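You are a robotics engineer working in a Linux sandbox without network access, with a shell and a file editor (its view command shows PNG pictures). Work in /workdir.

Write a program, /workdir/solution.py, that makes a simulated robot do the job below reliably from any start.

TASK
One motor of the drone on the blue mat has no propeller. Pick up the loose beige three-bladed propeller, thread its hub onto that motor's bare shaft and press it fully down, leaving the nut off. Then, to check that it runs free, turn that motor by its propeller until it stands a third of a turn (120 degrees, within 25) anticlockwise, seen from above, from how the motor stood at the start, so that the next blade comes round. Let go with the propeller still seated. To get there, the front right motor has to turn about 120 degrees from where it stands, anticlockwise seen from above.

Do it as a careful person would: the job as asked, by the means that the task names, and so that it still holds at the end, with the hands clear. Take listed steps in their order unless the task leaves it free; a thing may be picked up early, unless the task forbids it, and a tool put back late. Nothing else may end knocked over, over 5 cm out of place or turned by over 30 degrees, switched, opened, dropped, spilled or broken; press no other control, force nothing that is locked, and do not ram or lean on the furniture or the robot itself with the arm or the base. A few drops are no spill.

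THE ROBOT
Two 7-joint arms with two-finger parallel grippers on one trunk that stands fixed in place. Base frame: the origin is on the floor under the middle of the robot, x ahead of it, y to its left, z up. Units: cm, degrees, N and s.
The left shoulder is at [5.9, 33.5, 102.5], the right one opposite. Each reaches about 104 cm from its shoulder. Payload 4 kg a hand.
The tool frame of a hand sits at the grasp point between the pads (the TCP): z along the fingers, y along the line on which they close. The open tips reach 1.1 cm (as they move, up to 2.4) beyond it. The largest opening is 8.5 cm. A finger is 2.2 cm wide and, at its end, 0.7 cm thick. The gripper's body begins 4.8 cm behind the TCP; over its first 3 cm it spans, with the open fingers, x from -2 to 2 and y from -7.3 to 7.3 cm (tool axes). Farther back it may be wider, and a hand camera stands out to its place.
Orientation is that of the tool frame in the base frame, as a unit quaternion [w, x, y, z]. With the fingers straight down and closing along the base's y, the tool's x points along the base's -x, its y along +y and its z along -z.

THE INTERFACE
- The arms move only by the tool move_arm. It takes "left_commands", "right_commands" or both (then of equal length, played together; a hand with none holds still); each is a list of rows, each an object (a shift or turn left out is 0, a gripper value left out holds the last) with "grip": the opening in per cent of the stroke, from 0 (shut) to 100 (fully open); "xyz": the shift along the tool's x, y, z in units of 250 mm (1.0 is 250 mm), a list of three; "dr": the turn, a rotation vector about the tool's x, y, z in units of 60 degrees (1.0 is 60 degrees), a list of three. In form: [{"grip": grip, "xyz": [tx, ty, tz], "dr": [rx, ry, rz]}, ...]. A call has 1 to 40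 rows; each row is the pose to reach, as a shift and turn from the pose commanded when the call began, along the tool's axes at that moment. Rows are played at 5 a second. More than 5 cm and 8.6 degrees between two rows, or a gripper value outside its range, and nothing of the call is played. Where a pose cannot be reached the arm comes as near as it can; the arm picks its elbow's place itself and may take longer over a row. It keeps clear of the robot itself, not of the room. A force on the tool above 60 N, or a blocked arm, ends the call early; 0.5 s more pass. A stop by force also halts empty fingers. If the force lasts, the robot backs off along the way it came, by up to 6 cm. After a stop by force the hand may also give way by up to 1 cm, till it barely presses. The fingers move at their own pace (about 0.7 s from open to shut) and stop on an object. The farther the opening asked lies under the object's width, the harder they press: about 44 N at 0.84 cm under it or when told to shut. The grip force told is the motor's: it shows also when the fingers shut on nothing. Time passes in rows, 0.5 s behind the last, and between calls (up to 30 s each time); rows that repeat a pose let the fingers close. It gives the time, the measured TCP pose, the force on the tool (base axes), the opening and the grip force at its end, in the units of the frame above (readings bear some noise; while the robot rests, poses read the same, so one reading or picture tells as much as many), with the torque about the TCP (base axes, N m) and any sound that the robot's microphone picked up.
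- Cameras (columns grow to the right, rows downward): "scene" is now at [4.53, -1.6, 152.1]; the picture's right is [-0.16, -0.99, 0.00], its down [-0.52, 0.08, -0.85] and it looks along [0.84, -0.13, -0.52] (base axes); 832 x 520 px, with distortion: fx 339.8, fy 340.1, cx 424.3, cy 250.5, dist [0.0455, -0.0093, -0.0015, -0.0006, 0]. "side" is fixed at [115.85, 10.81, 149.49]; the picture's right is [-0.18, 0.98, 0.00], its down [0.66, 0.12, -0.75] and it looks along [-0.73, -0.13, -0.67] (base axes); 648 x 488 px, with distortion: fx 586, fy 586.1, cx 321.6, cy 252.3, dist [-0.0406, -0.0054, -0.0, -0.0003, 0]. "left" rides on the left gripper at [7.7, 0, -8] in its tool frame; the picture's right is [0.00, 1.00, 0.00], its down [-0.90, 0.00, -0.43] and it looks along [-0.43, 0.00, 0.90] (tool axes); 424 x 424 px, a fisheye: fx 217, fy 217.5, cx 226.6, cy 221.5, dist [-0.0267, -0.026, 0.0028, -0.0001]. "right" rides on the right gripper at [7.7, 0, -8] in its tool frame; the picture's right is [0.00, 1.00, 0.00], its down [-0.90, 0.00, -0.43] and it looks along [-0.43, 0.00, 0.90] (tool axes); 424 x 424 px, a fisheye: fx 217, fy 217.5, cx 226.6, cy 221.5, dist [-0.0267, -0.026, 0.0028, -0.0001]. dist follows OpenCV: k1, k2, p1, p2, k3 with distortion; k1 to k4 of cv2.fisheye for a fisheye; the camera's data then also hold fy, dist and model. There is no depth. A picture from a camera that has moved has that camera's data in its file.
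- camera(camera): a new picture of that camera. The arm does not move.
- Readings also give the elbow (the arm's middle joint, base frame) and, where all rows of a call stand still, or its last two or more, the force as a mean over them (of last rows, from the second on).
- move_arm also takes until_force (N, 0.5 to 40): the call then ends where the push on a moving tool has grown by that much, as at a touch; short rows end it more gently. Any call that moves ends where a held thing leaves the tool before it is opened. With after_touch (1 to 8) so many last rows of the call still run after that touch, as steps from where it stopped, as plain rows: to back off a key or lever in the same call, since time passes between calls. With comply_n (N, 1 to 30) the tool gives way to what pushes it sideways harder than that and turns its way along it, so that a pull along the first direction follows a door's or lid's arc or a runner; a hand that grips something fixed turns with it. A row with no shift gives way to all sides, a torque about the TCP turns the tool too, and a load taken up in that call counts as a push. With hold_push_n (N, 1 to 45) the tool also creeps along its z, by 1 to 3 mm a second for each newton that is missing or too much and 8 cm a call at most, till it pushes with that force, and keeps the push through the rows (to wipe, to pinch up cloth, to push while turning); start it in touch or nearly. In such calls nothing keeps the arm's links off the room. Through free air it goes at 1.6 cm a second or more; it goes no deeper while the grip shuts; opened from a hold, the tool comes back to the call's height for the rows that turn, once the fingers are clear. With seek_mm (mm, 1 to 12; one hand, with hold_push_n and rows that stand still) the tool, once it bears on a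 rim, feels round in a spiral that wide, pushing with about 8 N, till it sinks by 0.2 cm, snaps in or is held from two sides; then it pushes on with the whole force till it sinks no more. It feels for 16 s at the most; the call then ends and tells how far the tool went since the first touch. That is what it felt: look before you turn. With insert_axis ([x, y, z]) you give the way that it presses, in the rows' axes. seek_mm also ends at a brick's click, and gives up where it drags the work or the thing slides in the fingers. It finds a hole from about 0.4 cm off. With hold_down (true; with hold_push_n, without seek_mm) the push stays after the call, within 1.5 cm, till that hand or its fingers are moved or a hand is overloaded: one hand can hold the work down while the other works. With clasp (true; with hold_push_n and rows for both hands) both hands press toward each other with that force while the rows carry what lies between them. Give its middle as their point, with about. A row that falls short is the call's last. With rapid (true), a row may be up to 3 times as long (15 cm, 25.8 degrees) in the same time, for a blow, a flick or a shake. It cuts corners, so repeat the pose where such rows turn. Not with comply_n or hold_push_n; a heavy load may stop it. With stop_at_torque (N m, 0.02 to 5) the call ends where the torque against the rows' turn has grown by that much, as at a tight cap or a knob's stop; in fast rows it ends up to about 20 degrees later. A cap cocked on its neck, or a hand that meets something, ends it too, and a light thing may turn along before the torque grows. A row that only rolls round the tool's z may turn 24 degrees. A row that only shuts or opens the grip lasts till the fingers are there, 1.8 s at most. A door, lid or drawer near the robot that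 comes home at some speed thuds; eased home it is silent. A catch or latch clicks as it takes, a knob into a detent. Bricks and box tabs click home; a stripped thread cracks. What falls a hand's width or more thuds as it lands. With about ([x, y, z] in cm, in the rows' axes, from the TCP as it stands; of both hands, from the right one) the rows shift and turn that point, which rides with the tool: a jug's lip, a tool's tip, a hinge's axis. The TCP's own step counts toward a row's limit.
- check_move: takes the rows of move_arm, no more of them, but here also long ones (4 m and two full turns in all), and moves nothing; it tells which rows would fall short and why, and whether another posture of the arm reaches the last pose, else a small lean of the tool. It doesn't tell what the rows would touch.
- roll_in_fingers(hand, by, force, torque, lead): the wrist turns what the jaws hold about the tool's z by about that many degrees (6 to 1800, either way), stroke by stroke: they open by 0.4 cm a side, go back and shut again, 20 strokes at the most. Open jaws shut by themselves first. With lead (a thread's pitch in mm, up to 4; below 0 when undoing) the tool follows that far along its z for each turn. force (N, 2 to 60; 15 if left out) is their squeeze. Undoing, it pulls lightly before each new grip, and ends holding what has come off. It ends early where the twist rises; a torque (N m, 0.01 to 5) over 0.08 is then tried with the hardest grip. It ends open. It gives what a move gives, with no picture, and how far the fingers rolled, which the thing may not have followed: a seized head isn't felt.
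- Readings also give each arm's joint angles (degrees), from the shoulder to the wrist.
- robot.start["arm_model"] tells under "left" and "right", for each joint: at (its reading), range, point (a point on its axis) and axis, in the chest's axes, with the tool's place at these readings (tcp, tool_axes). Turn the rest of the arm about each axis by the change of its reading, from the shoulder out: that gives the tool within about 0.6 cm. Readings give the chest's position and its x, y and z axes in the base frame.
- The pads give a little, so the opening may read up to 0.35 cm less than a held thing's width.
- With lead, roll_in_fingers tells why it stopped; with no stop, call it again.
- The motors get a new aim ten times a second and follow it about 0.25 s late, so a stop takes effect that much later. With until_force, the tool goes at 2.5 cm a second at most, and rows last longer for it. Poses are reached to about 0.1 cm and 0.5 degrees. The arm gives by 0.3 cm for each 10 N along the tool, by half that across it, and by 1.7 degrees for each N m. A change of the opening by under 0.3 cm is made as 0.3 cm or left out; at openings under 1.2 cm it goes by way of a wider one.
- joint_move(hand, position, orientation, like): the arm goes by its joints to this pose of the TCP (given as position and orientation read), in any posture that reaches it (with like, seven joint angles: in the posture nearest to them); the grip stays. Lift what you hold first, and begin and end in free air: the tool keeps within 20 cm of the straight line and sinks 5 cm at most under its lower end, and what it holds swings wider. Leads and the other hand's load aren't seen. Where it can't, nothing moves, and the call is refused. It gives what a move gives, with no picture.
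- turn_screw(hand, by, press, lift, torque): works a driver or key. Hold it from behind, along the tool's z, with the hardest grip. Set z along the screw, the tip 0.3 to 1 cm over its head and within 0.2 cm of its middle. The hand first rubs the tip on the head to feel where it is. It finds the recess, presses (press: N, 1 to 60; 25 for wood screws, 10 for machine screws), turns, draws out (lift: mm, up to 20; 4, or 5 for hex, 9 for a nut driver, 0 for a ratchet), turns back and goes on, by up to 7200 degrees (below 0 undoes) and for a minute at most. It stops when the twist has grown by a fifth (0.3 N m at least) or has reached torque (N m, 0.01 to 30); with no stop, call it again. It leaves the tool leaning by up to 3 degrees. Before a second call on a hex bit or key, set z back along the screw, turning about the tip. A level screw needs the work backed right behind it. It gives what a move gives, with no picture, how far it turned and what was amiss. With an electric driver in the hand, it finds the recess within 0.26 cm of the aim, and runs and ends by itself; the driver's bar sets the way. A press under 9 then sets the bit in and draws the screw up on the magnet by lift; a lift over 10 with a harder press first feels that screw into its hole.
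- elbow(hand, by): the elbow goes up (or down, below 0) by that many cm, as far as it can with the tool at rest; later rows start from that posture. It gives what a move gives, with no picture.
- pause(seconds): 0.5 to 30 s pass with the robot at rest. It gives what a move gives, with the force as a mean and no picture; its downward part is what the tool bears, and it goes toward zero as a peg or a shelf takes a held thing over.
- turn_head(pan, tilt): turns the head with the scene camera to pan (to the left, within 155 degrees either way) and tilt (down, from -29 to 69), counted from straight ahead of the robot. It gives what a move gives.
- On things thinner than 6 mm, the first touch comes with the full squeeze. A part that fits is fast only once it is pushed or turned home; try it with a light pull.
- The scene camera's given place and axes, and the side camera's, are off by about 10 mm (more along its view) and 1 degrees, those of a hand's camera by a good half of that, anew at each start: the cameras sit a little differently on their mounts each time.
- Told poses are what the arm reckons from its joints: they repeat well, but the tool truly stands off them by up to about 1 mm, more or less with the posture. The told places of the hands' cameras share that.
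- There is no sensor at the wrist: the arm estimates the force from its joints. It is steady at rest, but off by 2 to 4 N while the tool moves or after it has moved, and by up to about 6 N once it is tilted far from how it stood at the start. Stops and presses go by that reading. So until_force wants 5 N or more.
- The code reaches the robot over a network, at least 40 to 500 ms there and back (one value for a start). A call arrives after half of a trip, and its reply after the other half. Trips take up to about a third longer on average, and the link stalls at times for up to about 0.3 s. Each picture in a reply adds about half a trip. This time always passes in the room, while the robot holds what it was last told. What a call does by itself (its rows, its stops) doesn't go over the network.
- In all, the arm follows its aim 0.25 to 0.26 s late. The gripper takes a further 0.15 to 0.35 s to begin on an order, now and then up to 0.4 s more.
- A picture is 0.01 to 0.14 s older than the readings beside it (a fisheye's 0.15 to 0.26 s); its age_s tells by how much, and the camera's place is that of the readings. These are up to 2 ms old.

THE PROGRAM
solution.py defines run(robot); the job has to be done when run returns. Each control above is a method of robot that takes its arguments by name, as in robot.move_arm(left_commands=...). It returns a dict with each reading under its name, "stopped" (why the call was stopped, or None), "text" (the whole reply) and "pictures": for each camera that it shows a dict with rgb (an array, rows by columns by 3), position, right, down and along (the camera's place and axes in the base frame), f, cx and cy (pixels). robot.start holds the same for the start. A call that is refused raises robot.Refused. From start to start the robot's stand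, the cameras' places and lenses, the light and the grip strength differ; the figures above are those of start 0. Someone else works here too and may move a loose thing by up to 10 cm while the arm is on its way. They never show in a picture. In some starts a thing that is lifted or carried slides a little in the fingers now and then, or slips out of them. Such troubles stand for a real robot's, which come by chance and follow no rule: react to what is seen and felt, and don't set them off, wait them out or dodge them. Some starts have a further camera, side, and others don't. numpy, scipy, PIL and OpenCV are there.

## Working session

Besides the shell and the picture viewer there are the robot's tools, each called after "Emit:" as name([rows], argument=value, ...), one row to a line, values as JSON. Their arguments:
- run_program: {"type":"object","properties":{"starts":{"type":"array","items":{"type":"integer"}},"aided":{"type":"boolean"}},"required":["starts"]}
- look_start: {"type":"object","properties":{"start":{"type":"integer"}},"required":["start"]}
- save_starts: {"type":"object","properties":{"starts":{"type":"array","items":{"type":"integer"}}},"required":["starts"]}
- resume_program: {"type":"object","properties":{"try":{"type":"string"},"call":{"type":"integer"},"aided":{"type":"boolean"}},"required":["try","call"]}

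Start 0 reads:
time: 0.0
left_position: [42.51, 17.57, 108.95]
left_orientation: [0.0, 0.0, 1.0, 0.0]
left_force: [0.0, 0.0, 0.0]
left_moment: [0.0, 0.0, 0.0]
left_width: 8.51
left_finger_force: 0.2
left_joint angles: [-10.1, 16.2, -44.2, 84.3, 11.2, 84.1, 145.9]
left_elbow: [17.01, 35.7, 143.01]
right_position: [38.85, -24.58, 113.32]
right_orientation: [0.001, 0.0, 1.0, 0.0]
right_force: [0.0, 0.0, 0.0]
right_moment: [0.0, 0.0, 0.0]
right_width: 8.51
right_finger_force: 0.0
right_joint angles: [-48.6, 20.7, -88.3, 85.5, 20.8, 93.6, 141.8]
right_elbow: [14.59, -44.49, 142.11]
chest position: [0.0, 0.0, 102.47]
chest axes: [[1.0, -0.0002, 0.0], [0.0002, 1.0, 0.0], [0.0, 0.0, 1.0]]
head pan, tilt: [-9.0, 31.6]
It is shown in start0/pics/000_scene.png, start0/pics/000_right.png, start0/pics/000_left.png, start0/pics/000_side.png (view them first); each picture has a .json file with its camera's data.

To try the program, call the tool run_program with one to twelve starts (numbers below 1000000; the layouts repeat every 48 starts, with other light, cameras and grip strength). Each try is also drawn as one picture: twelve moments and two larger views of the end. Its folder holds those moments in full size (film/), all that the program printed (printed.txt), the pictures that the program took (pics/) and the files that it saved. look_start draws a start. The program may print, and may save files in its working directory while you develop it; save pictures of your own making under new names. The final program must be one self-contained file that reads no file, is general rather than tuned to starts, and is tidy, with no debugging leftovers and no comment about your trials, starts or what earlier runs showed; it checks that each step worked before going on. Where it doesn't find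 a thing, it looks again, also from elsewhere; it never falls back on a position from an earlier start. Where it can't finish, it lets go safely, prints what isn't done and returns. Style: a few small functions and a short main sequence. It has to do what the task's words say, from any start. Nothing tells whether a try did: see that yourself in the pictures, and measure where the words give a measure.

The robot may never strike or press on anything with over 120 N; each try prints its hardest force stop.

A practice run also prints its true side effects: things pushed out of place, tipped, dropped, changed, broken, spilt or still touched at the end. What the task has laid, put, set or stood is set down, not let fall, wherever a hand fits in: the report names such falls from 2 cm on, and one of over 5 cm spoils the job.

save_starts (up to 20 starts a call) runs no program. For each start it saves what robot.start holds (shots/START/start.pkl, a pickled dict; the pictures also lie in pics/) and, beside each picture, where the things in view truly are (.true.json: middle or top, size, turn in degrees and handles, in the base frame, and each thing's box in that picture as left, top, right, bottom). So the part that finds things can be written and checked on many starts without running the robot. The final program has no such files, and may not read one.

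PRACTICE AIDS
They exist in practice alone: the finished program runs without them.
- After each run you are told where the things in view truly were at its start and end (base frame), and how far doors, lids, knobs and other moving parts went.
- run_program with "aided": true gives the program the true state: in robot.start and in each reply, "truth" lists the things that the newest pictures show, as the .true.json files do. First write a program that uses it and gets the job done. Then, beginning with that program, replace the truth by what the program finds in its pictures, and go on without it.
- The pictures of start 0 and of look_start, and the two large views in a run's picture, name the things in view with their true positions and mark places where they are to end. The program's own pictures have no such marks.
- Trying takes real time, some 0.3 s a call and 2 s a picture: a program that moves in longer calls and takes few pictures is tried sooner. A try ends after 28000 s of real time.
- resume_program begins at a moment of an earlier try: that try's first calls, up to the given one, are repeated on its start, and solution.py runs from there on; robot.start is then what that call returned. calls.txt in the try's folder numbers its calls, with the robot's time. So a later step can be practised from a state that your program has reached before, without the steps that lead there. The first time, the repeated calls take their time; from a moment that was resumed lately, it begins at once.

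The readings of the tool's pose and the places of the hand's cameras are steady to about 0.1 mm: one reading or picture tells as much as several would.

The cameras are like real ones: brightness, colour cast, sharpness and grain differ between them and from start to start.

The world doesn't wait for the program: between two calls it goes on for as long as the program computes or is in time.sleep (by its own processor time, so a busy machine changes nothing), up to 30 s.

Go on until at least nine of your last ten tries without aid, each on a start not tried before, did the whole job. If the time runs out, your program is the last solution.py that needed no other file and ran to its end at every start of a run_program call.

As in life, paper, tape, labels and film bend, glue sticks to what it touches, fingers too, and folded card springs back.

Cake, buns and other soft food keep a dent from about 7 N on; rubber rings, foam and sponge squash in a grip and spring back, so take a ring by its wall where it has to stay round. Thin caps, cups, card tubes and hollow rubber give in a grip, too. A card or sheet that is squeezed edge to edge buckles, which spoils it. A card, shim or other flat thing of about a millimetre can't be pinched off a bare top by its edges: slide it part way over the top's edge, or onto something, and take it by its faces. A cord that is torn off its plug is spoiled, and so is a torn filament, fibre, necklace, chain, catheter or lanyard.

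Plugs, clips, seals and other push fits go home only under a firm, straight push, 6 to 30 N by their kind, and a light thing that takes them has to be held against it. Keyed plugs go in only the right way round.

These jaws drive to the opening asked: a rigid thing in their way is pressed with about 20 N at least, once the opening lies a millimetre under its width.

```bash
cd /workdir; ls -laR . | head -50; cat start0/pics/*.json; nproc; free -g; python3 -c "import cv2, scipy, numpy; print(cv2.__version__, scipy.__version__, numpy.__version__)"
```

```text
.:
total 16
drwxr-xr-x  4 agent agent 4096 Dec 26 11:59 .
drwxr-xr-x 22 root  root  4096 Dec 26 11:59 ..
drwxr-xr-x  2 agent agent 4096 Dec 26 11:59 pics
drwxr-xr-x  3 agent agent 4096 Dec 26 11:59 start0

./pics:
total 8
drwxr-xr-x 2 agent agent 4096 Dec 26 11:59 .
drwxr-xr-x 4 agent agent 4096 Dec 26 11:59 ..

./start0:
total 12
drwxr-xr-x 3 agent agent 4096 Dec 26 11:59 .
drwxr-xr-x 4 agent agent 4096 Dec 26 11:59 ..
drwxr-xr-x 2 agent agent 4096 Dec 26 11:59 pics

./start0/pics:
total 1468
drwxr-xr-x 2 agent agent   4096 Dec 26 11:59 .
drwxr-xr-x 3 agent agent   4096 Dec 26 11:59 ..
-rw-r--r-- 1 agent agent    268 Jan  1  1970 000_left.json
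-rw-r--r-- 1 agent agent 245396 Jan  1  1970 000_left.png
-rw-r--r-- 1 agent agent    267 Jan  1  1970 000_right.json
-rw-r--r-- 1 agent agent 216830 Jan  1  1970 000_right.png
-rw-r--r-- 1 agent agent    273 Jan  1  1970 000_scene.json
-rw-r--r-- 1 agent agent 571357 Jan  1  1970 000_scene.png
-rw-r--r-- 1 agent agent    273 Jan  1  1970 000_side.json
-rw-r--r-- 1 agent agent 439606 Jan  1  1970 000_side.png
{"position": [34.8, 17.54, 117.01], "right": [0.0008, 1.0, 0.0005], "down": [0.9029, -0.001, 0.4298], "along": [0.4298, 0.0001, -0.9029], "f": 217.0, "cx": 226.6, "cy": 221.5, "fy": 217.5, "dist": [-0.0267, -0.026, 0.0028, -0.0001], "model": "fisheye", "age_s": 0.205}{"position": [31.14, -24.53, 121.3], "right": [0.001, 1.0, 0.0009], "down": [0.902, -0.0013, 0.4318], "along": [0.4318, 0.0004, -0.902], "f": 217.0, "cx": 226.6, "cy": 221.5, "fy": 217.5, "dist": [-0.0267, -0.026, 0.0028, -0.0001], "model": "fisheye", "age_s": 0.232}{"position": [4.53, -1.6, 152.1], "right": [-0.1562, -0.9877, 0.0], "down": [-0.5174, 0.0818, -0.8518], "along": [0.8414, -0.133, -0.5239], "f": 339.8, "cx": 424.3, "cy": 250.5, "fy": 340.1, "dist": [0.0455, -0.0093, -0.0015, -0.0006, 0], "model": "radial", "age_s": 0.052}{"position": [115.85, 10.81, 149.49], "right": [-0.179, 0.9838, 0.0], "down": [0.656, 0.1194, -0.7453], "along": [-0.7332, -0.1334, -0.6668], "f": 586.0, "cx": 321.6, "cy": 252.3, "fy": 586.1, "dist": [-0.0406, -0.0054, -0.0, -0.0003, 0], "model": "radial", "age_s": 0.055}2
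               total        used        free      shared  buff/cache   available
Mem:               3           0           3           0           0           3
Swap:              0           0           0
4.12.0 1.16.1 2.3.5
```

View /workdir/start0/pics/000_scene.png

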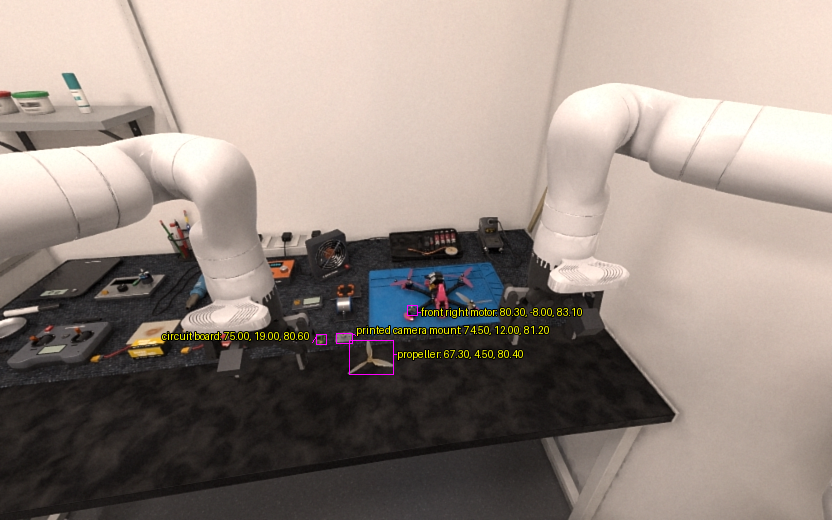

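View /workdir/start0/pics/000_right.png

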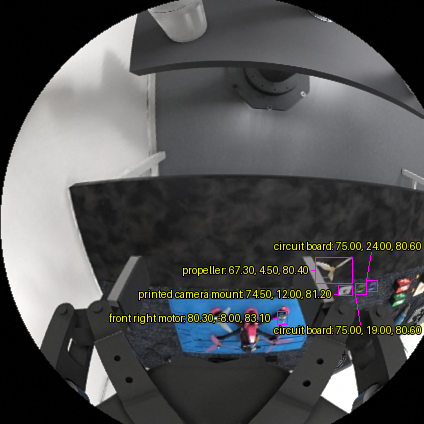

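View /workdir/start0/pics/000_left.png

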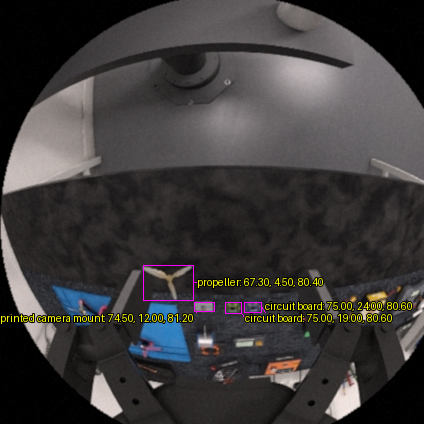

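View /workdir/start0/pics/000_side.png

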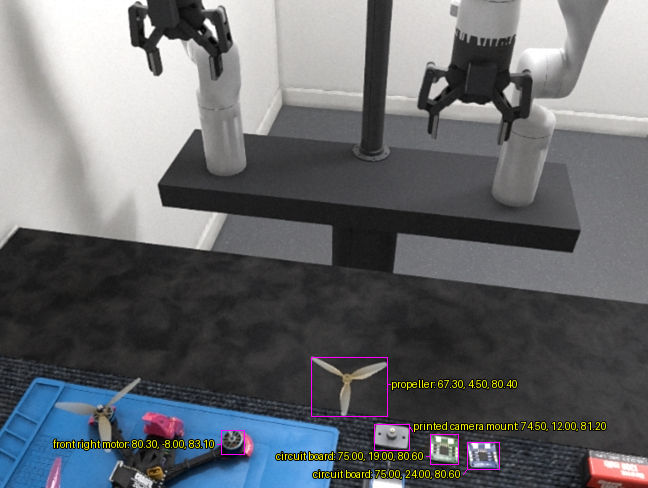

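Emit:
save_starts(starts=[0,1,2,3,4,5,6,7,8,9,10,11,12,13,14,15,16,17,18,19])

```text
shots/0: start.pkl, pics/000_scene.true.json, pics/000_right.true.json, pics/000_left.true.json, pics/000_side.true.json
shots/1: start.pkl, pics/000_scene.true.json, pics/000_right.true.json, pics/000_left.true.json, pics/000_side.true.json
shots/2: start.pkl, pics/000_scene.true.json, pics/000_right.true.json, pics/000_left.true.json, pics/000_side.true.json
shots/3: start.pkl, pics/000_scene.true.json, pics/000_right.true.json, pics/000_left.true.json, pics/000_side.true.json
shots/4: start.pkl, pics/000_scene.true.json, pics/000_right.true.json, pics/000_left.true.json, pics/000_side.true.json
shots/5: start.pkl, pics/000_scene.true.json, pics/000_right.true.json, pics/000_left.true.json, pics/000_side.true.json
shots/6: start.pkl, pics/000_scene.true.json, pics/000_right.true.json, pics/000_left.true.json, pics/000_side.true.json
shots/7: start.pkl, pics/000_scene.true.json, pics/000_right.true.json, pics/000_left.true.json, pics/000_side.true.json
shots/8: start.pkl, pics/000_scene.true.json, pics/000_right.true.json, pics/000_left.true.json, pics/000_side.true.json
shots/9: start.pkl, pics/000_scene.true.json, pics/000_right.true.json, pics/000_left.true.json, pics/000_side.true.json
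shots/10: start.pkl, pics/000_scene.true.json, pics/000_right.true.json, pics/000_left.true.json, pics/000_side.true.json
shots/11: start.pkl, pics/000_scene.true.json, pics/000_right.true.json, pics/000_left.true.json, pics/000_side.true.json
shots/12: start.pkl, pics/000_scene.true.json, pics/000_right.true.json, pics/000_left.true.json, pics/000_side.true.json
shots/13: start.pkl, pics/000_scene.true.json, pics/000_right.true.json, pics/000_left.true.json, pics/000_side.true.json
shots/14: start.pkl, pics/000_scene.true.json, pics/000_right.true.json, pics/000_left.true.json, pics/000_side.true.json
shots/15: start.pkl, pics/000_scene.true.json, pics/000_right.true.json, pics/000_left.true.json, pics/000_side.true.json
shots/16: start.pkl, pics/000_scene.true.json, pics/000_right.true.json, pics/000_left.true.json, pics/000_side.true.json
shots/17: start.pkl, pics/000_scene.true.json, pics/000_right.true.json, pics/000_left.true.json, pics/000_side.true.json
shots/18: start.pkl, pics/000_scene.true.json, pics/000_right.true.json, pics/000_left.true.json, pics/000_side.true.json
shots/19: start.pkl, pics/000_scene.true.json, pics/000_right.true.json, pics/000_left.true.json, pics/000_side.true.json
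```

```bash
cd /workdir; ls shots/0/pics; cat shots/0/pics/000_scene.true.json; echo; cat shots/0/pics/000_side.true.json; python3 -c "
import pickle
d=pickle.load(open('shots/0/start.pkl','rb'))
for k,v in d.items():
    if k=='pictures':
        for c,p in v.items(): print(c,{a:(b if a!='rgb' else b.shape) for a,b in p.items()})
    else: print(k,':',v)
"
```

```text
000_left.json
000_left.png
000_left.true.json
000_right.json
000_right.png
000_right.true.json
000_scene.json
000_scene.png
000_scene.true.json
000_side.json
000_side.png
000_side.true.json
{"time_s": 0.0, "things": [{"name": "front right motor", "centre": [80.3, -8.0, 83.1], "handles": [[80.3, -8.0, 83.0]], "moves": "turns", "axis": [0.0, 0.0, 1.0], "pivot": [80.3, -8.0, 82.4], "now": -0.0, "shut_open": [0.0, 360.0], "box": [407, 305, 417, 315]}, {"name": "propeller", "centre": [67.3, 4.5, 80.4], "size": [11.4, 10.4, 0.7], "yaw": -90.0, "tilt": 2, "foot_top_z": [79.9, 80.9], "box": [349, 340, 393, 374]}, {"name": "printed camera mount", "centre": [74.5, 12.0, 81.2], "size": [4.4, 3.2, 1.4], "yaw": -90.0, "tilt": 0, "foot_top_z": [80.5, 81.9], "box": [336, 333, 352, 343]}, {"name": "circuit board", "centre": [75.0, 19.0, 80.6], "size": [3.6, 3.6, 0.3], "yaw": -90.0, "tilt": 0, "foot_top_z": [80.5, 80.8], "box": [316, 334, 326, 344]}, {"name": "circuit board", "centre": [75.0, 24.0, 80.6], "size": [3.6, 3.6, 0.3], "yaw": -82.0, "tilt": 0, "foot_top_z": [80.5, 80.8]}]}
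{"time_s": 0.0, "things": [{"name": "front right motor", "centre": [80.3, -8.0, 83.1], "handles": [[80.3, -8.0, 83.0]], "moves": "turns", "axis": [0.0, 0.0, 1.0], "pivot": [80.3, -8.0, 82.4], "now": -0.0, "shut_open": [0.0, 360.0], "box": [221, 430, 244, 454]}, {"name": "propeller", "centre": [67.3, 4.5, 80.4], "size": [11.4, 10.4, 0.7], "yaw": -90.0, "tilt": 2, "foot_top_z": [79.9, 80.9], "box": [311, 357, 387, 416]}, {"name": "printed camera mount", "centre": [74.5, 12.0, 81.2], "size": [4.4, 3.2, 1.4], "yaw": -90.0, "tilt": 0, "foot_top_z": [80.5, 81.9], "box": [374, 424, 409, 450]}, {"name": "circuit board", "centre": [75.0, 19.0, 80.6], "size": [3.6, 3.6, 0.3], "yaw": -90.0, "tilt": 0, "foot_top_z": [80.5, 80.8], "box": [430, 434, 458, 464]}, {"name": "circuit board", "centre": [75.0, 24.0, 80.6], "size": [3.6, 3.6, 0.3], "yaw": -82.0, "tilt": 0, "foot_top_z": [80.5, 80.8], "box": [467, 442, 499, 469]}]}stopped : None
text : time: 0.0
left_position: [42.51, 17.57, 108.95]
left_orientation: [0.0, 0.0, 1.0, 0.0]
left_force: [0.0, 0.0, 0.0]
left_moment: [0.0, 0.0, 0.0]
left_width: 8.51
left_finger_force: 0.2
left_joint angles: [-10.1, 16.2, -44.2, 84.3, 11.2, 84.1, 145.9]
left_elbow: [17.01, 35.7, 143.01]
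right_position: [38.85, -24.58, 113.32]
right_orientation: [0.001, 0.0, 1.0, 0.0]
right_force: [0.0, 0.0, 0.0]
right_moment: [0.0, 0.0, 0.0]
right_width: 8.51
right_finger_force: 0.0
right_joint angles: [-48.6, 20.7, -88.3, 85.5, 20.8, 93.6, 141.8]
right_elbow: [14.59, -44.49, 142.11]
chest position: [0.0, 0.0, 102.47]
chest axes: [[1.0, -0.0002, 0.0], [0.0002, 1.0, 0.0], [0.0, 0.0, 1.0]]
head pan, tilt: [-9.0, 31.6]
time : 0.0
left_position : [42.51, 17.57, 108.95]
left_orientation : [0.0, 0.0, 1.0, 0.0]
left_force : [0.0, 0.0, 0.0]
left_moment : [0.0, 0.0, 0.0]
left_width : 8.51
left_finger_force : 0.2
left_joint angles : [-10.1, 16.2, -44.2, 84.3, 11.2, 84.1, 145.9]
left_elbow : [17.01, 35.7, 143.01]
right_position : [38.85, -24.58, 113.32]
right_orientation : [0.001, 0.0, 1.0, 0.0]
right_force : [0.0, 0.0, 0.0]
right_moment : [0.0, 0.0, 0.0]
right_width : 8.51
right_finger_force : 0.0
right_joint angles : [-48.6, 20.7, -88.3, 85.5, 20.8, 93.6, 141.8]
right_elbow : [14.59, -44.49, 142.11]
chest position : [0.0, 0.0, 102.47]
chest axes : [[1.0, -0.0002, 0.0], [0.0002, 1.0, 0.0], [0.0, 0.0, 1.0]]
head pan, tilt : [-9.0, 31.6]
scene {'position': array([  4.53,  -1.6 , 152.1 ]), 'right': array([-0.1562, -0.9877,  0.    ]), 'down': array([-0.5174,  0.0818, -0.8518]), 'along': array([ 0.8414, -0.133 , -0.5239]), 'f': 339.8, 'cx': 424.3, 'cy': 250.5, 'fy': 340.1, 'dist': array([ 0.0455, -0.0093, -0.0015, -0.0006,  0.    ]), 'model': 'radial', 'age_s': 0.052, 'rgb': (520, 832, 3)}
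right {'position': array([ 31.14, -24.53, 121.3 ]), 'right': array([1.e-03, 1.e+00, 9.e-04]), 'down': array([ 0.902 , -0.0013,  0.4318]), 'along': array([ 4.318e-01,  4.000e-04, -9.020e-01]), 'f': 217.0, 'cx': 226.6, 'cy': 221.5, 'fy': 217.5, 'dist': array([-0.0267, -0.026 ,  0.0028, -0.0001]), 'model': 'fisheye', 'age_s': 0.232, 'rgb': (424, 424, 3)}
left {'position': array([ 34.8 ,  17.54, 117.01]), 'right': array([8.e-04, 1.e+00, 5.e-04]), 'down': array([ 0.9029, -0.001 ,  0.4298]), 'along': array([ 4.298e-01,  1.000e-04, -9.029e-01]), 'f': 217.0, 'cx': 226.6, 'cy': 221.5, 'fy': 217.5, 'dist': array([-0.0267, -0.026 ,  0.0028, -0.0001]), 'model': 'fisheye', 'age_s': 0.205, 'rgb': (424, 424, 3)}
side {'position': array([115.85,  10.81, 149.49]), 'right': array([-0.179 ,  0.9838,  0.    ]), 'down': array([ 0.656 ,  0.1194, -0.7453]), 'along': array([-0.7332, -0.1334, -0.6668]), 'f': 586.0, 'cx': 321.6, 'cy': 252.3, 'fy': 586.1, 'dist': array([-0.0406, -0.0054, -0.    , -0.0003,  0.    ]), 'model': 'radial', 'age_s': 0.055, 'rgb': (488, 648, 3)}
arm_model : {'left': {'at': [-10.05, 16.16, -44.17, 84.27, 11.19, 84.1, 145.86], 'range': [[-175.0, 175.0], [-126.0, 126.0], [-175.0, 175.0], [2.0, 145.0], [-175.0, 175.0], [-117.0, 117.0], [-175.0, 175.0]], 'point': [[6.0, 33.0, -12.84], [5.91, 33.53, 0.0], [11.56, 35.18, 20.21], [16.99, 35.68, 40.54], [33.81, 23.52, 38.52], [42.52, 17.59, 37.43], [42.5, 17.57, 20.69]], 'axis': [[0.0, 0.0, -1.0], [-0.1746, 0.9846, 0.0], [0.274, 0.0486, 0.9605], [0.5337, 0.8231, -0.1939], [0.8234, -0.5581, -0.1027], [0.561, 0.8278, -0.0009], [-0.0005, -0.0007, -1.0]], 'slides': [False, False, False, False, False, False, False], 'tcp': [42.49, 17.55, 6.48], 'tool_axes': [[-1.0, -0.0002, 0.0005], [-0.0002, 1.0, -0.0007], [-0.0005, -0.0007, -1.0]]},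 'right': {'at': [-48.6, 20.71, -88.34, 85.48, 20.8, 93.57, 141.76], 'range': [[-175.0, 175.0], [-126.0, 126.0], [-175.0, 175.0], [2.0, 145.0], [-175.0, 175.0], [-117.0, 117.0], [-175.0, 175.0]], 'point': [[6.0, -33.0, -12.84], [5.6, -33.36, 0.0], [10.04, -39.36, 19.68], [14.58, -44.48, 39.58], [30.53, -31.14, 41.13], [38.82, -24.58, 41.8], [38.84, -24.57, 25.06]], 'axis': [[0.0, 0.0, 1.0], [0.7501, 0.6613, 0.0], [-0.2338, 0.2652, -0.9354], [-0.5967, 0.7205, 0.3534], [-0.7837, -0.6179, -0.0635], [-0.6191, 0.7853, -0.001], [-0.0016, 0.0001, 1.0]], 'slides': [False, False, False, False, False, False, False], 'tcp': [38.86, -24.57, 10.85], 'tool_axes': [[-1.0, -0.0001, -0.0016], [-0.0001, 1.0, -0.0001], [0.0016, -0.0001, -1.0]]}}
```

Emit:
save_starts(starts=[20,21,22,23,24,25,26,27,28,29,30,31,32,33,34,35,36,37,38,39])

```text
shots/20: start.pkl, pics/000_scene.true.json, pics/000_right.true.json, pics/000_left.true.json, pics/000_side.true.json
shots/21: start.pkl, pics/000_scene.true.json, pics/000_right.true.json, pics/000_left.true.json, pics/000_side.true.json
shots/22: start.pkl, pics/000_scene.true.json, pics/000_right.true.json, pics/000_left.true.json, pics/000_side.true.json
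shots/23: start.pkl, pics/000_scene.true.json, pics/000_right.true.json, pics/000_left.true.json, pics/000_side.true.json
shots/24: start.pkl, pics/000_scene.true.json, pics/000_right.true.json, pics/000_left.true.json, pics/000_side.true.json
shots/25: start.pkl, pics/000_scene.true.json, pics/000_right.true.json, pics/000_left.true.json, pics/000_side.true.json
shots/26: start.pkl, pics/000_scene.true.json, pics/000_right.true.json, pics/000_left.true.json, pics/000_side.true.json
shots/27: start.pkl, pics/000_scene.true.json, pics/000_right.true.json, pics/000_left.true.json, pics/000_side.true.json
shots/28: start.pkl, pics/000_scene.true.json, pics/000_right.true.json, pics/000_left.true.json, pics/000_side.true.json
shots/29: start.pkl, pics/000_scene.true.json, pics/000_right.true.json, pics/000_left.true.json, pics/000_side.true.json
shots/30: start.pkl, pics/000_scene.true.json, pics/000_right.true.json, pics/000_left.true.json, pics/000_side.true.json
shots/31: start.pkl, pics/000_scene.true.json, pics/000_right.true.json, pics/000_left.true.json, pics/000_side.true.json
shots/32: start.pkl, pics/000_scene.true.json, pics/000_right.true.json, pics/000_left.true.json, pics/000_side.true.json
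shots/33: start.pkl, pics/000_scene.true.json, pics/000_right.true.json, pics/000_left.true.json, pics/000_side.true.json
shots/34: start.pkl, pics/000_scene.true.json, pics/000_right.true.json, pics/000_left.true.json, pics/000_side.true.json
shots/35: start.pkl, pics/000_scene.true.json, pics/000_right.true.json, pics/000_left.true.json, pics/000_side.true.json
shots/36: start.pkl, pics/000_scene.true.json, pics/000_right.true.json, pics/000_left.true.json, pics/000_side.true.json
shots/37: start.pkl, pics/000_scene.true.json, pics/000_right.true.json, pics/000_left.true.json, pics/000_side.true.json
shots/38: start.pkl, pics/000_scene.true.json, pics/000_right.true.json, pics/000_left.true.json, pics/000_side.true.json
shots/39: start.pkl, pics/000_scene.true.json, pics/000_right.true.json, pics/000_left.true.json, pics/000_side.true.json
```

Emit:
save_starts(starts=[40,41,42,43,44,45,46,47,48,49,50,51,52,53,54,55,56,57,58,59])

```text
shots/40: start.pkl, pics/000_scene.true.json, pics/000_right.true.json, pics/000_left.true.json, pics/000_side.true.json
shots/41: start.pkl, pics/000_scene.true.json, pics/000_right.true.json, pics/000_left.true.json, pics/000_side.true.json
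shots/42: start.pkl, pics/000_scene.true.json, pics/000_right.true.json, pics/000_left.true.json, pics/000_side.true.json
shots/43: start.pkl, pics/000_scene.true.json, pics/000_right.true.json, pics/000_left.true.json, pics/000_side.true.json
shots/44: start.pkl, pics/000_scene.true.json, pics/000_right.true.json, pics/000_left.true.json, pics/000_side.true.json
shots/45: start.pkl, pics/000_scene.true.json, pics/000_right.true.json, pics/000_left.true.json, pics/000_side.true.json
shots/46: start.pkl, pics/000_scene.true.json, pics/000_right.true.json, pics/000_left.true.json, pics/000_side.true.json
shots/47: start.pkl, pics/000_scene.true.json, pics/000_right.true.json, pics/000_left.true.json, pics/000_side.true.json
shots/48: start.pkl, pics/000_scene.true.json, pics/000_right.true.json, pics/000_left.true.json, pics/000_side.true.json
shots/49: start.pkl, pics/000_scene.true.json, pics/000_right.true.json, pics/000_left.true.json, pics/000_side.true.json
shots/50: start.pkl, pics/000_scene.true.json, pics/000_right.true.json, pics/000_left.true.json, pics/000_side.true.json
shots/51: start.pkl, pics/000_scene.true.json, pics/000_right.true.json, pics/000_left.true.json, pics/000_side.true.json
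shots/52: start.pkl, pics/000_scene.true.json, pics/000_right.true.json, pics/000_left.true.json, pics/000_side.true.json
shots/53: start.pkl, pics/000_scene.true.json, pics/000_right.true.json, pics/000_left.true.json, pics/000_side.true.json
shots/54: start.pkl, pics/000_scene.true.json, pics/000_right.true.json, pics/000_left.true.json, pics/000_side.true.json
shots/55: start.pkl, pics/000_scene.true.json, pics/000_right.true.json, pics/000_left.true.json, pics/000_side.true.json
shots/56: start.pkl, pics/000_scene.true.json, pics/000_right.true.json, pics/000_left.true.json, pics/000_side.true.json
shots/57: start.pkl, pics/000_scene.true.json, pics/000_right.true.json, pics/000_left.true.json, pics/000_side.true.json
shots/58: start.pkl, pics/000_scene.true.json, pics/000_right.true.json, pics/000_left.true.json, pics/000_side.true.json
shots/59: start.pkl, pics/000_scene.true.json, pics/000_right.true.json, pics/000_left.true.json, pics/000_side.true.json
```

```bash
cd /workdir; cat > tab.py <<'E'
import json,glob,pickle
for s in range(60):
    T={}
    for f in glob.glob(f'shots/{s}/pics/*.true.json'):
        for t in json.load(open(f))['things']:
            T.setdefault(t['name'],t)
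    d=pickle.load(open(f'shots/{s}/start.pkl','rb'))
    m=[k for k in T if 'motor' in k]
    p=T.get('propeller',{})
    print(s,[(k,T[k]['centre'],T[k]['now']) for k in m],p.get('centre'),p.get('yaw'),p.get('tilt'),p.get('foot_top_z'),d['left_position'],d['right_position'],d['head pan, tilt'],d['chest position'], [k for k in T if k not in m and k!='propeller'])
E
python3 tab.py
```

```text
0 [('front right motor', [80.3, -8.0, 83.1], -0.0)] [67.3, 4.5, 80.4] -90.0 2 [79.9, 80.9] [42.51, 17.57, 108.95] [38.85, -24.58, 113.32] [-9.0, 31.6] [0.0, 0.0, 102.47] ['printed camera mount', 'circuit board']
1 [('front right motor', [80.3, -3.0, 83.1], -0.0)] None None None None [35.47, 12.61, 116.22] [34.42, -15.27, 116.13] [-10.7, 37.2] [-0.0, -0.0, 102.48] []
2 [('front right motor', [75.3, -3.0, 83.1], -0.0)] [62.3, 9.5, 80.4] -90.0 2 [79.9, 80.9] [42.74, 17.15, 110.55] [33.65, -16.79, 118.1] [-6.0, 50.7] [-0.0, -0.0, 102.48] ['printed camera mount', 'circuit board']
3 [('front right motor', [75.3, -13.0, 83.1], -0.0)] None None None None [35.63, 12.07, 117.9] [39.0, -24.43, 118.9] [8.6, 56.6] [0.01, 0.0, 102.48] []
4 [('front right motor', [75.3, -8.0, 83.1], -0.0), ('front left motor', [74.8, -26.1, 83.1], -0.0)] [62.3, 4.5, 80.4] -90.0 2 [79.9, 80.9] [44.56, 11.41, 112.07] [42.6, -17.42, 110.8] [-0.3, 38.8] [-0.0, 0.02, 102.48] ['printed camera mount', 'circuit board', 'propeller nut', 'solder reel']
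5 [('front right motor', [80.3, -8.0, 83.1], -0.0)] [67.3, 4.5, 80.4] -90.0 2 [79.9, 80.9] [42.37, 17.92, 108.23] [41.15, -20.51, 110.18] [-1.7, 50.5] [-0.0, 0.01, 102.48] ['printed camera mount', 'circuit board']
6 [('front right motor', [80.3, -3.0, 83.1], -0.0)] [67.3, 9.5, 80.4] -90.0 2 [79.9, 80.9] [42.63, 17.16, 111.11] [40.51, -21.76, 109.55] [1.5, 48.8] [-0.0, 0.0, 102.48] ['printed camera mount']
7 [('front right motor', [75.3, -3.0, 83.1], -0.0)] [62.3, 9.5, 80.4] -90.0 2 [79.9, 80.9] [41.97, 18.81, 114.44] [42.29, -18.03, 115.29] [19.1, 47.8] [-0.01, 0.01, 102.47] ['printed camera mount', 'circuit board', 'propeller nut']
8 [('front right motor', [75.3, -13.0, 83.1], -0.0)] [62.3, -0.5, 80.4] -90.0 2 [79.9, 80.9] [44.9, 9.83, 111.09] [40.16, -22.43, 110.8] [-4.0, 33.6] [0.01, -0.01, 102.47] ['printed camera mount', 'circuit board', 'solder reel']
9 [('front right motor', [75.3, -8.0, 83.1], -0.0)] [62.3, 4.5, 80.4] -90.0 2 [79.9, 80.9] [42.25, 18.17, 115.57] [38.72, -24.81, 116.72] [8.5, 44.0] [-0.0, -0.01, 102.47] ['printed camera mount', 'circuit board']
10 [('front right motor', [80.3, -8.0, 83.1], -0.0)] None None None None [35.45, 12.64, 115.85] [34.47, -14.86, 118.95] [-11.1, 39.2] [0.0, 0.01, 102.45] []
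11 [('front right motor', [80.3, -3.0, 83.1], -0.0)] None None None None [35.33, 12.9, 116.46] [42.62, -17.18, 112.33] [-5.9, 28.1] [0.02, 0.01, 102.49] []
12 [('front right motor', [75.3, -3.0, 83.1], -0.0), ('front left motor', [74.8, -21.1, 83.1], -0.0)] [62.3, 9.5, 80.4] -90.0 2 [79.9, 80.9] [43.54, 14.69, 113.77] [40.52, -21.76, 110.68] [1.8, 38.6] [-0.01, 0.01, 102.49] ['printed camera mount', 'circuit board']
13 [('front right motor', [75.3, -13.0, 83.1], -0.0), ('front left motor', [74.8, -31.1, 83.1], -0.0)] [74.6, -32.5, 84.2] -90.0 0 [83.8, 84.5] [36.11, 10.48, 117.93] [44.64, -30.98, 110.71] [10.8, 42.2] [0.01, -0.01, 102.48] ['propeller nut']
14 [('front right motor', [75.3, -8.0, 83.1], -0.0), ('front left motor', [74.8, -26.1, 83.1], -0.0)] [74.6, -27.5, 84.2] -90.0 0 [83.8, 84.5] [43.48, 14.96, 112.0] [47.03, -27.25, 109.25] [-2.7, 45.0] [-0.0, 0.0, 102.49] ['propeller nut', 'brass insert', 'printed camera mount', 'circuit board', 'front battery strap', 'racing drone']
15 [('front right motor', [80.3, -8.0, 83.1], -0.0)] None None None None [35.21, 13.2, 116.37] [35.11, -13.61, 115.43] [-22.7, 35.9] [-0.01, 0.0, 102.49] []
16 [('front right motor', [80.3, -3.0, 83.1], -0.0)] None None None None [35.83, 11.49, 117.83] [41.78, -19.26, 110.07] [-1.7, 35.3] [-0.0, -0.0, 102.48] []
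17 [('front right motor', [75.3, -3.0, 83.1], -0.0)] [62.3, 9.5, 80.4] -90.0 2 [79.9, 80.9] [41.07, 20.69, 114.56] [35.8, -11.53, 116.71] [-1.1, 51.8] [-0.02, -0.0, 102.48] ['brass insert', 'printed camera mount', 'circuit board']
18 [('front right motor', [75.3, -13.0, 83.1], -0.0)] [62.3, -0.5, 80.4] -90.0 2 [79.9, 80.9] [36.92, 7.36, 117.11] [33.97, -16.21, 118.13] [-1.8, 37.6] [0.0, 0.0, 102.48] []
19 [('front right motor', [75.3, -8.0, 83.1], -0.0)] [62.3, 4.5, 80.4] -90.0 2 [79.9, 80.9] [44.56, 11.29, 109.85] [40.01, -22.66, 117.64] [-11.9, 43.5] [-0.0, 0.01, 102.48] ['printed camera mount', 'circuit board', 'solder reel', 'solder dispenser']
20 [('front right motor', [80.3, -8.0, 83.1], -0.0)] None None None None [36.35, 9.72, 113.99] [33.49, -17.2, 117.66] [-20.9, 51.8] [0.02, -0.02, 102.48] []
21 [('front right motor', [80.3, -3.0, 83.1], -0.0)] [67.3, 9.5, 80.4] -90.0 2 [79.9, 80.9] [41.9, 19.04, 114.88] [41.64, -19.49, 112.59] [7.4, 34.3] [0.02, 0.0, 102.48] []
22 [('front right motor', [75.3, -3.0, 83.1], -0.0)] None None None None [35.98, 10.99, 118.09] [34.15, -15.83, 117.69] [12.1, 48.4] [0.02, -0.01, 102.49] []
23 [('front right motor', [75.3, -13.0, 83.1], -0.0)] [62.3, -0.5, 80.4] -90.0 2 [79.9, 80.9] [35.64, 12.05, 114.85] [41.08, -20.75, 114.98] [-13.6, 40.9] [-0.01, -0.01, 102.49] []
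24 [('front right motor', [75.3, -8.0, 83.1], -0.0)] None None None None [35.32, 12.96, 117.79] [40.99, -20.91, 116.36] [6.1, 38.2] [0.0, -0.0, 102.48] []
25 [('front right motor', [80.3, -8.0, 83.1], -0.0)] [67.3, 4.5, 80.4] -90.0 2 [79.9, 80.9] [42.27, 18.19, 109.98] [34.68, -14.56, 116.46] [10.3, 50.4] [-0.01, -0.01, 102.48] ['printed camera mount', 'circuit board']
26 [('front right motor', [80.3, -3.0, 83.1], -0.0)] [67.3, 9.5, 80.4] -90.0 2 [79.9, 80.9] [42.07, 18.71, 111.41] [34.64, -14.79, 117.1] [3.0, 35.7] [-0.0, -0.01, 102.49] ['printed camera mount']
27 [('front right motor', [75.3, -3.0, 83.1], -0.0), ('front left motor', [74.8, -21.1, 83.1], -0.0)] [62.3, 9.5, 80.4] -90.0 2 [79.9, 80.9] [41.31, 20.19, 111.79] [42.18, -18.23, 110.22] [-7.3, 52.1] [0.01, -0.0, 102.48] ['printed camera mount', 'circuit board']
28 [('front right motor', [75.3, -13.0, 83.1], -0.0)] [62.3, -0.5, 80.4] -90.0 2 [79.9, 80.9] [36.9, 7.33, 116.91] [40.55, -21.66, 116.88] [-22.5, 50.6] [-0.0, -0.01, 102.47] []
29 [('front right motor', [75.3, -8.0, 83.1], -0.0), ('front left motor', [74.8, -26.1, 83.1], -0.0)] [62.3, 4.5, 80.4] -90.0 2 [79.9, 80.9] [44.22, 12.67, 109.9] [42.3, -18.08, 111.12] [-15.4, 35.3] [-0.0, 0.0, 102.48] ['brass insert', 'printed camera mount', 'circuit board', 'propeller nut', 'solder reel']
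30 [('front right motor', [80.3, -8.0, 83.1], -0.0)] [67.3, 4.5, 80.4] -90.0 2 [79.9, 80.9] [42.22, 18.12, 110.14] [38.95, -24.65, 114.85] [-20.5, 43.7] [-0.0, -0.01, 102.47] ['printed camera mount', 'circuit board']
31 [('front right motor', [80.3, -3.0, 83.1], -0.0)] [67.3, 9.5, 80.4] -90.0 2 [79.9, 80.9] [43.37, 15.25, 108.91] [34.24, -15.5, 118.81] [3.5, 51.2] [-0.0, 0.0, 102.48] ['printed camera mount', 'circuit board']
32 [('front right motor', [75.3, -3.0, 83.1], -0.0), ('front left motor', [74.8, -21.1, 83.1], -0.0)] [62.3, 9.5, 80.4] -90.0 2 [79.9, 80.9] [41.29, 20.06, 115.28] [43.28, -15.58, 114.32] [-12.6, 43.0] [0.01, -0.0, 102.48] ['propeller nut', 'printed camera mount']
33 [('front right motor', [75.3, -13.0, 83.1], -0.0)] [62.3, -0.5, 80.4] -90.0 2 [79.9, 80.9] [43.36, 15.33, 110.24] [40.21, -22.25, 116.04] [13.7, 39.6] [-0.01, -0.0, 102.48] ['brass insert', 'circuit board', 'printed camera mount', 'battery pack']
34 [('front right motor', [75.3, -8.0, 83.1], -0.0)] [62.3, 4.5, 80.4] -90.0 2 [79.9, 80.9] [35.98, 10.99, 117.19] [41.3, -20.27, 114.63] [14.1, 34.6] [0.01, 0.01, 102.49] []
35 [('front right motor', [80.3, -3.0, 83.1], -0.0)] None None None None [33.83, 16.5, 118.13] [35.02, -13.79, 115.44] [21.5, 41.2] [-0.03, -0.0, 102.49] []
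36 [('front right motor', [75.3, -3.0, 83.1], -0.0), ('front left motor', [74.8, -21.1, 83.1], -0.0)] [62.3, 9.5, 80.4] -90.0 2 [79.9, 80.9] [43.76, 14.16, 113.07] [42.53, -17.42, 111.78] [14.4, 47.6] [0.01, -0.01, 102.47] ['printed camera mount', 'circuit board']
37 [('front right motor', [75.3, -13.0, 83.1], -0.0)] [62.3, -0.5, 80.4] -90.0 2 [79.9, 80.9] [35.38, 12.7, 118.7] [41.05, -20.72, 112.5] [11.6, 53.7] [0.01, 0.0, 102.49] ['propeller nut']
38 [('front right motor', [75.3, -8.0, 83.1], -0.0)] [62.3, 4.5, 80.4] -90.0 2 [79.9, 80.9] [36.09, 10.4, 115.33] [38.76, -24.8, 113.21] [-24.3, 49.4] [-0.0, 0.0, 102.47] []
39 [('front right motor', [75.3, -3.0, 83.1], -0.0)] [62.3, 9.5, 80.4] -90.0 2 [79.9, 80.9] [41.58, 19.43, 109.96] [34.82, -14.24, 118.63] [19.6, 37.8] [-0.0, 0.01, 102.49] ['printed camera mount', 'circuit board']
40 [('front right motor', [75.3, -13.0, 83.1], -0.0)] [62.3, -0.5, 80.4] -90.0 2 [79.9, 80.9] [36.94, 7.21, 115.43] [38.19, -25.62, 115.85] [-1.7, 31.2] [-0.02, -0.01, 102.49] []
41 [('front right motor', [75.3, -8.0, 83.1], -0.0)] [62.3, 4.5, 80.4] -90.0 2 [79.9, 80.9] [44.01, 13.45, 113.0] [39.84, -23.09, 116.24] [22.9, 41.0] [-0.0, 0.01, 102.48] ['printed camera mount', 'circuit board']
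42 [('front right motor', [75.3, -13.0, 83.1], -0.0), ('front left motor', [74.8, -31.1, 83.1], -0.0)] [62.3, -0.5, 80.4] -90.0 2 [79.9, 80.9] [45.44, 7.41, 109.27] [44.16, -31.65, 111.69] [13.3, 40.3] [0.0, 0.02, 102.48] ['printed camera mount', 'circuit board', 'propeller nut', 'solder reel', 'solder dispenser']
43 [('front right motor', [75.3, -8.0, 83.1], -0.0)] [62.3, 4.5, 80.4] -90.0 2 [79.9, 80.9] [44.62, 10.7, 108.78] [39.17, -24.06, 114.77] [-17.2, 46.9] [0.0, 0.0, 102.47] ['printed camera mount', 'circuit board', 'solder reel', 'solder dispenser']
44 [('front right motor', [75.3, -8.0, 83.1], -0.0)] [62.3, 4.5, 80.4] -90.0 2 [79.9, 80.9] [42.98, 16.38, 110.55] [38.67, -25.0, 116.18] [-22.9, 38.0] [-0.01, -0.0, 102.45] ['printed camera mount', 'circuit board']
45 [('front right motor', [75.3, -8.0, 83.1], -0.0)] [62.3, 4.5, 80.4] -90.0 2 [79.9, 80.9] [44.74, 10.54, 112.98] [38.73, -24.79, 111.13] [-10.8, 53.4] [-0.01, -0.01, 102.48] ['printed camera mount', 'circuit board']
46 [('front right motor', [75.3, -8.0, 83.1], -0.0)] [74.6, -27.5, 84.2] -90.0 0 [83.8, 84.5] [35.07, 13.5, 115.62] [40.82, -21.03, 112.44] [-20.2, 32.8] [-0.02, -0.0, 102.49] ['propeller nut']
47 [('front right motor', [75.3, -8.0, 83.1], -0.0), ('front left motor', [74.8, -26.1, 83.1], -0.0)] [74.6, -27.5, 84.2] -90.0 0 [83.8, 84.5] [35.67, 11.89, 117.84] [40.93, -21.06, 111.13] [2.4, 34.2] [0.01, -0.02, 102.47] []
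48 [('front right motor', [80.3, -8.0, 83.1], -0.0)] [67.3, 4.5, 80.4] -90.0 2 [79.9, 80.9] [42.82, 16.84, 108.1] [42.42, -17.71, 111.72] [-21.3, 35.9] [0.01, -0.01, 102.48] ['printed camera mount', 'circuit board']
49 [('front right motor', [80.3, -3.0, 83.1], -0.0)] [67.3, 9.5, 80.4] -90.0 2 [79.9, 80.9] [41.35, 20.1, 114.86] [41.32, -20.15, 109.4] [-12.8, 29.2] [-0.0, -0.0, 102.49] []
50 [('front right motor', [75.3, -3.0, 83.1], -0.0), ('front left motor', [74.8, -21.1, 83.1], -0.0)] [62.3, 9.5, 80.4] -90.0 2 [79.9, 80.9] [42.61, 17.28, 111.81] [41.03, -20.83, 109.9] [14.0, 37.8] [0.01, 0.01, 102.48] ['printed camera mount', 'propeller nut', 'circuit board']
51 [('front right motor', [75.3, -13.0, 83.1], -0.0), ('front left motor', [74.8, -31.1, 83.1], -0.0)] [62.3, -0.5, 80.4] -90.0 2 [79.9, 80.9] [44.41, 11.89, 113.1] [41.22, -20.42, 110.39] [10.1, 44.0] [0.0, -0.02, 102.49] ['brass insert', 'printed camera mount', 'circuit board', 'propeller nut']
52 [('front right motor', [75.3, -8.0, 83.1], -0.0)] [62.3, 4.5, 80.4] -90.0 2 [79.9, 80.9] [43.59, 14.64, 113.74] [38.75, -24.75, 118.49] [-17.4, 51.0] [0.01, 0.02, 102.48] ['printed camera mount', 'circuit board']
53 [('front right motor', [80.3, -8.0, 83.1], -0.0), ('front left motor', [79.8, -26.1, 83.1], -0.0)] [79.6, -27.5, 84.2] -90.0 0 [83.8, 84.5] [35.39, 12.78, 118.01] [45.77, -29.27, 110.87] [-5.1, 50.2] [0.01, 0.0, 102.48] ['propeller nut']
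54 [('front right motor', [80.3, -3.0, 83.1], -0.0)] [67.3, 9.5, 80.4] -90.0 2 [79.9, 80.9] [41.69, 19.43, 112.85] [34.18, -15.68, 117.51] [14.2, 48.3] [-0.01, -0.01, 102.48] []
55 [('front right motor', [75.3, -3.0, 83.1], -0.0), ('front left motor', [74.8, -21.1, 83.1], -0.0)] [62.3, 9.5, 80.4] -90.0 2 [79.9, 80.9] [40.92, 20.84, 108.09] [41.63, -19.4, 110.08] [23.1, 57.3] [-0.0, -0.01, 102.47] ['brass insert', 'printed camera mount', 'circuit board', 'propeller nut']
56 [('front right motor', [75.3, -13.0, 83.1], -0.0)] None None None None [35.92, 11.13, 116.56] [39.49, -23.59, 116.36] [16.1, 55.0] [0.0, -0.01, 102.49] []
57 [('front right motor', [75.3, -8.0, 83.1], -0.0)] [62.3, 4.5, 80.4] -90.0 2 [79.9, 80.9] [36.56, 8.86, 113.93] [39.52, -23.57, 114.56] [17.7, 36.3] [-0.02, -0.02, 102.46] []
58 [('front right motor', [80.3, -8.0, 83.1], -0.0)] [67.3, 4.5, 80.4] -90.0 2 [79.9, 80.9] [36.27, 9.89, 118.53] [42.84, -16.75, 112.37] [11.8, 31.0] [-0.02, -0.01, 102.48] []
59 [('front right motor', [80.3, -3.0, 83.1], -0.0)] [67.3, 9.5, 80.4] -90.0 2 [79.9, 80.9] [42.12, 18.5, 109.65] [42.15, -18.33, 110.43] [4.8, 49.5] [0.0, -0.0, 102.47] ['printed camera mount', 'circuit board']
```

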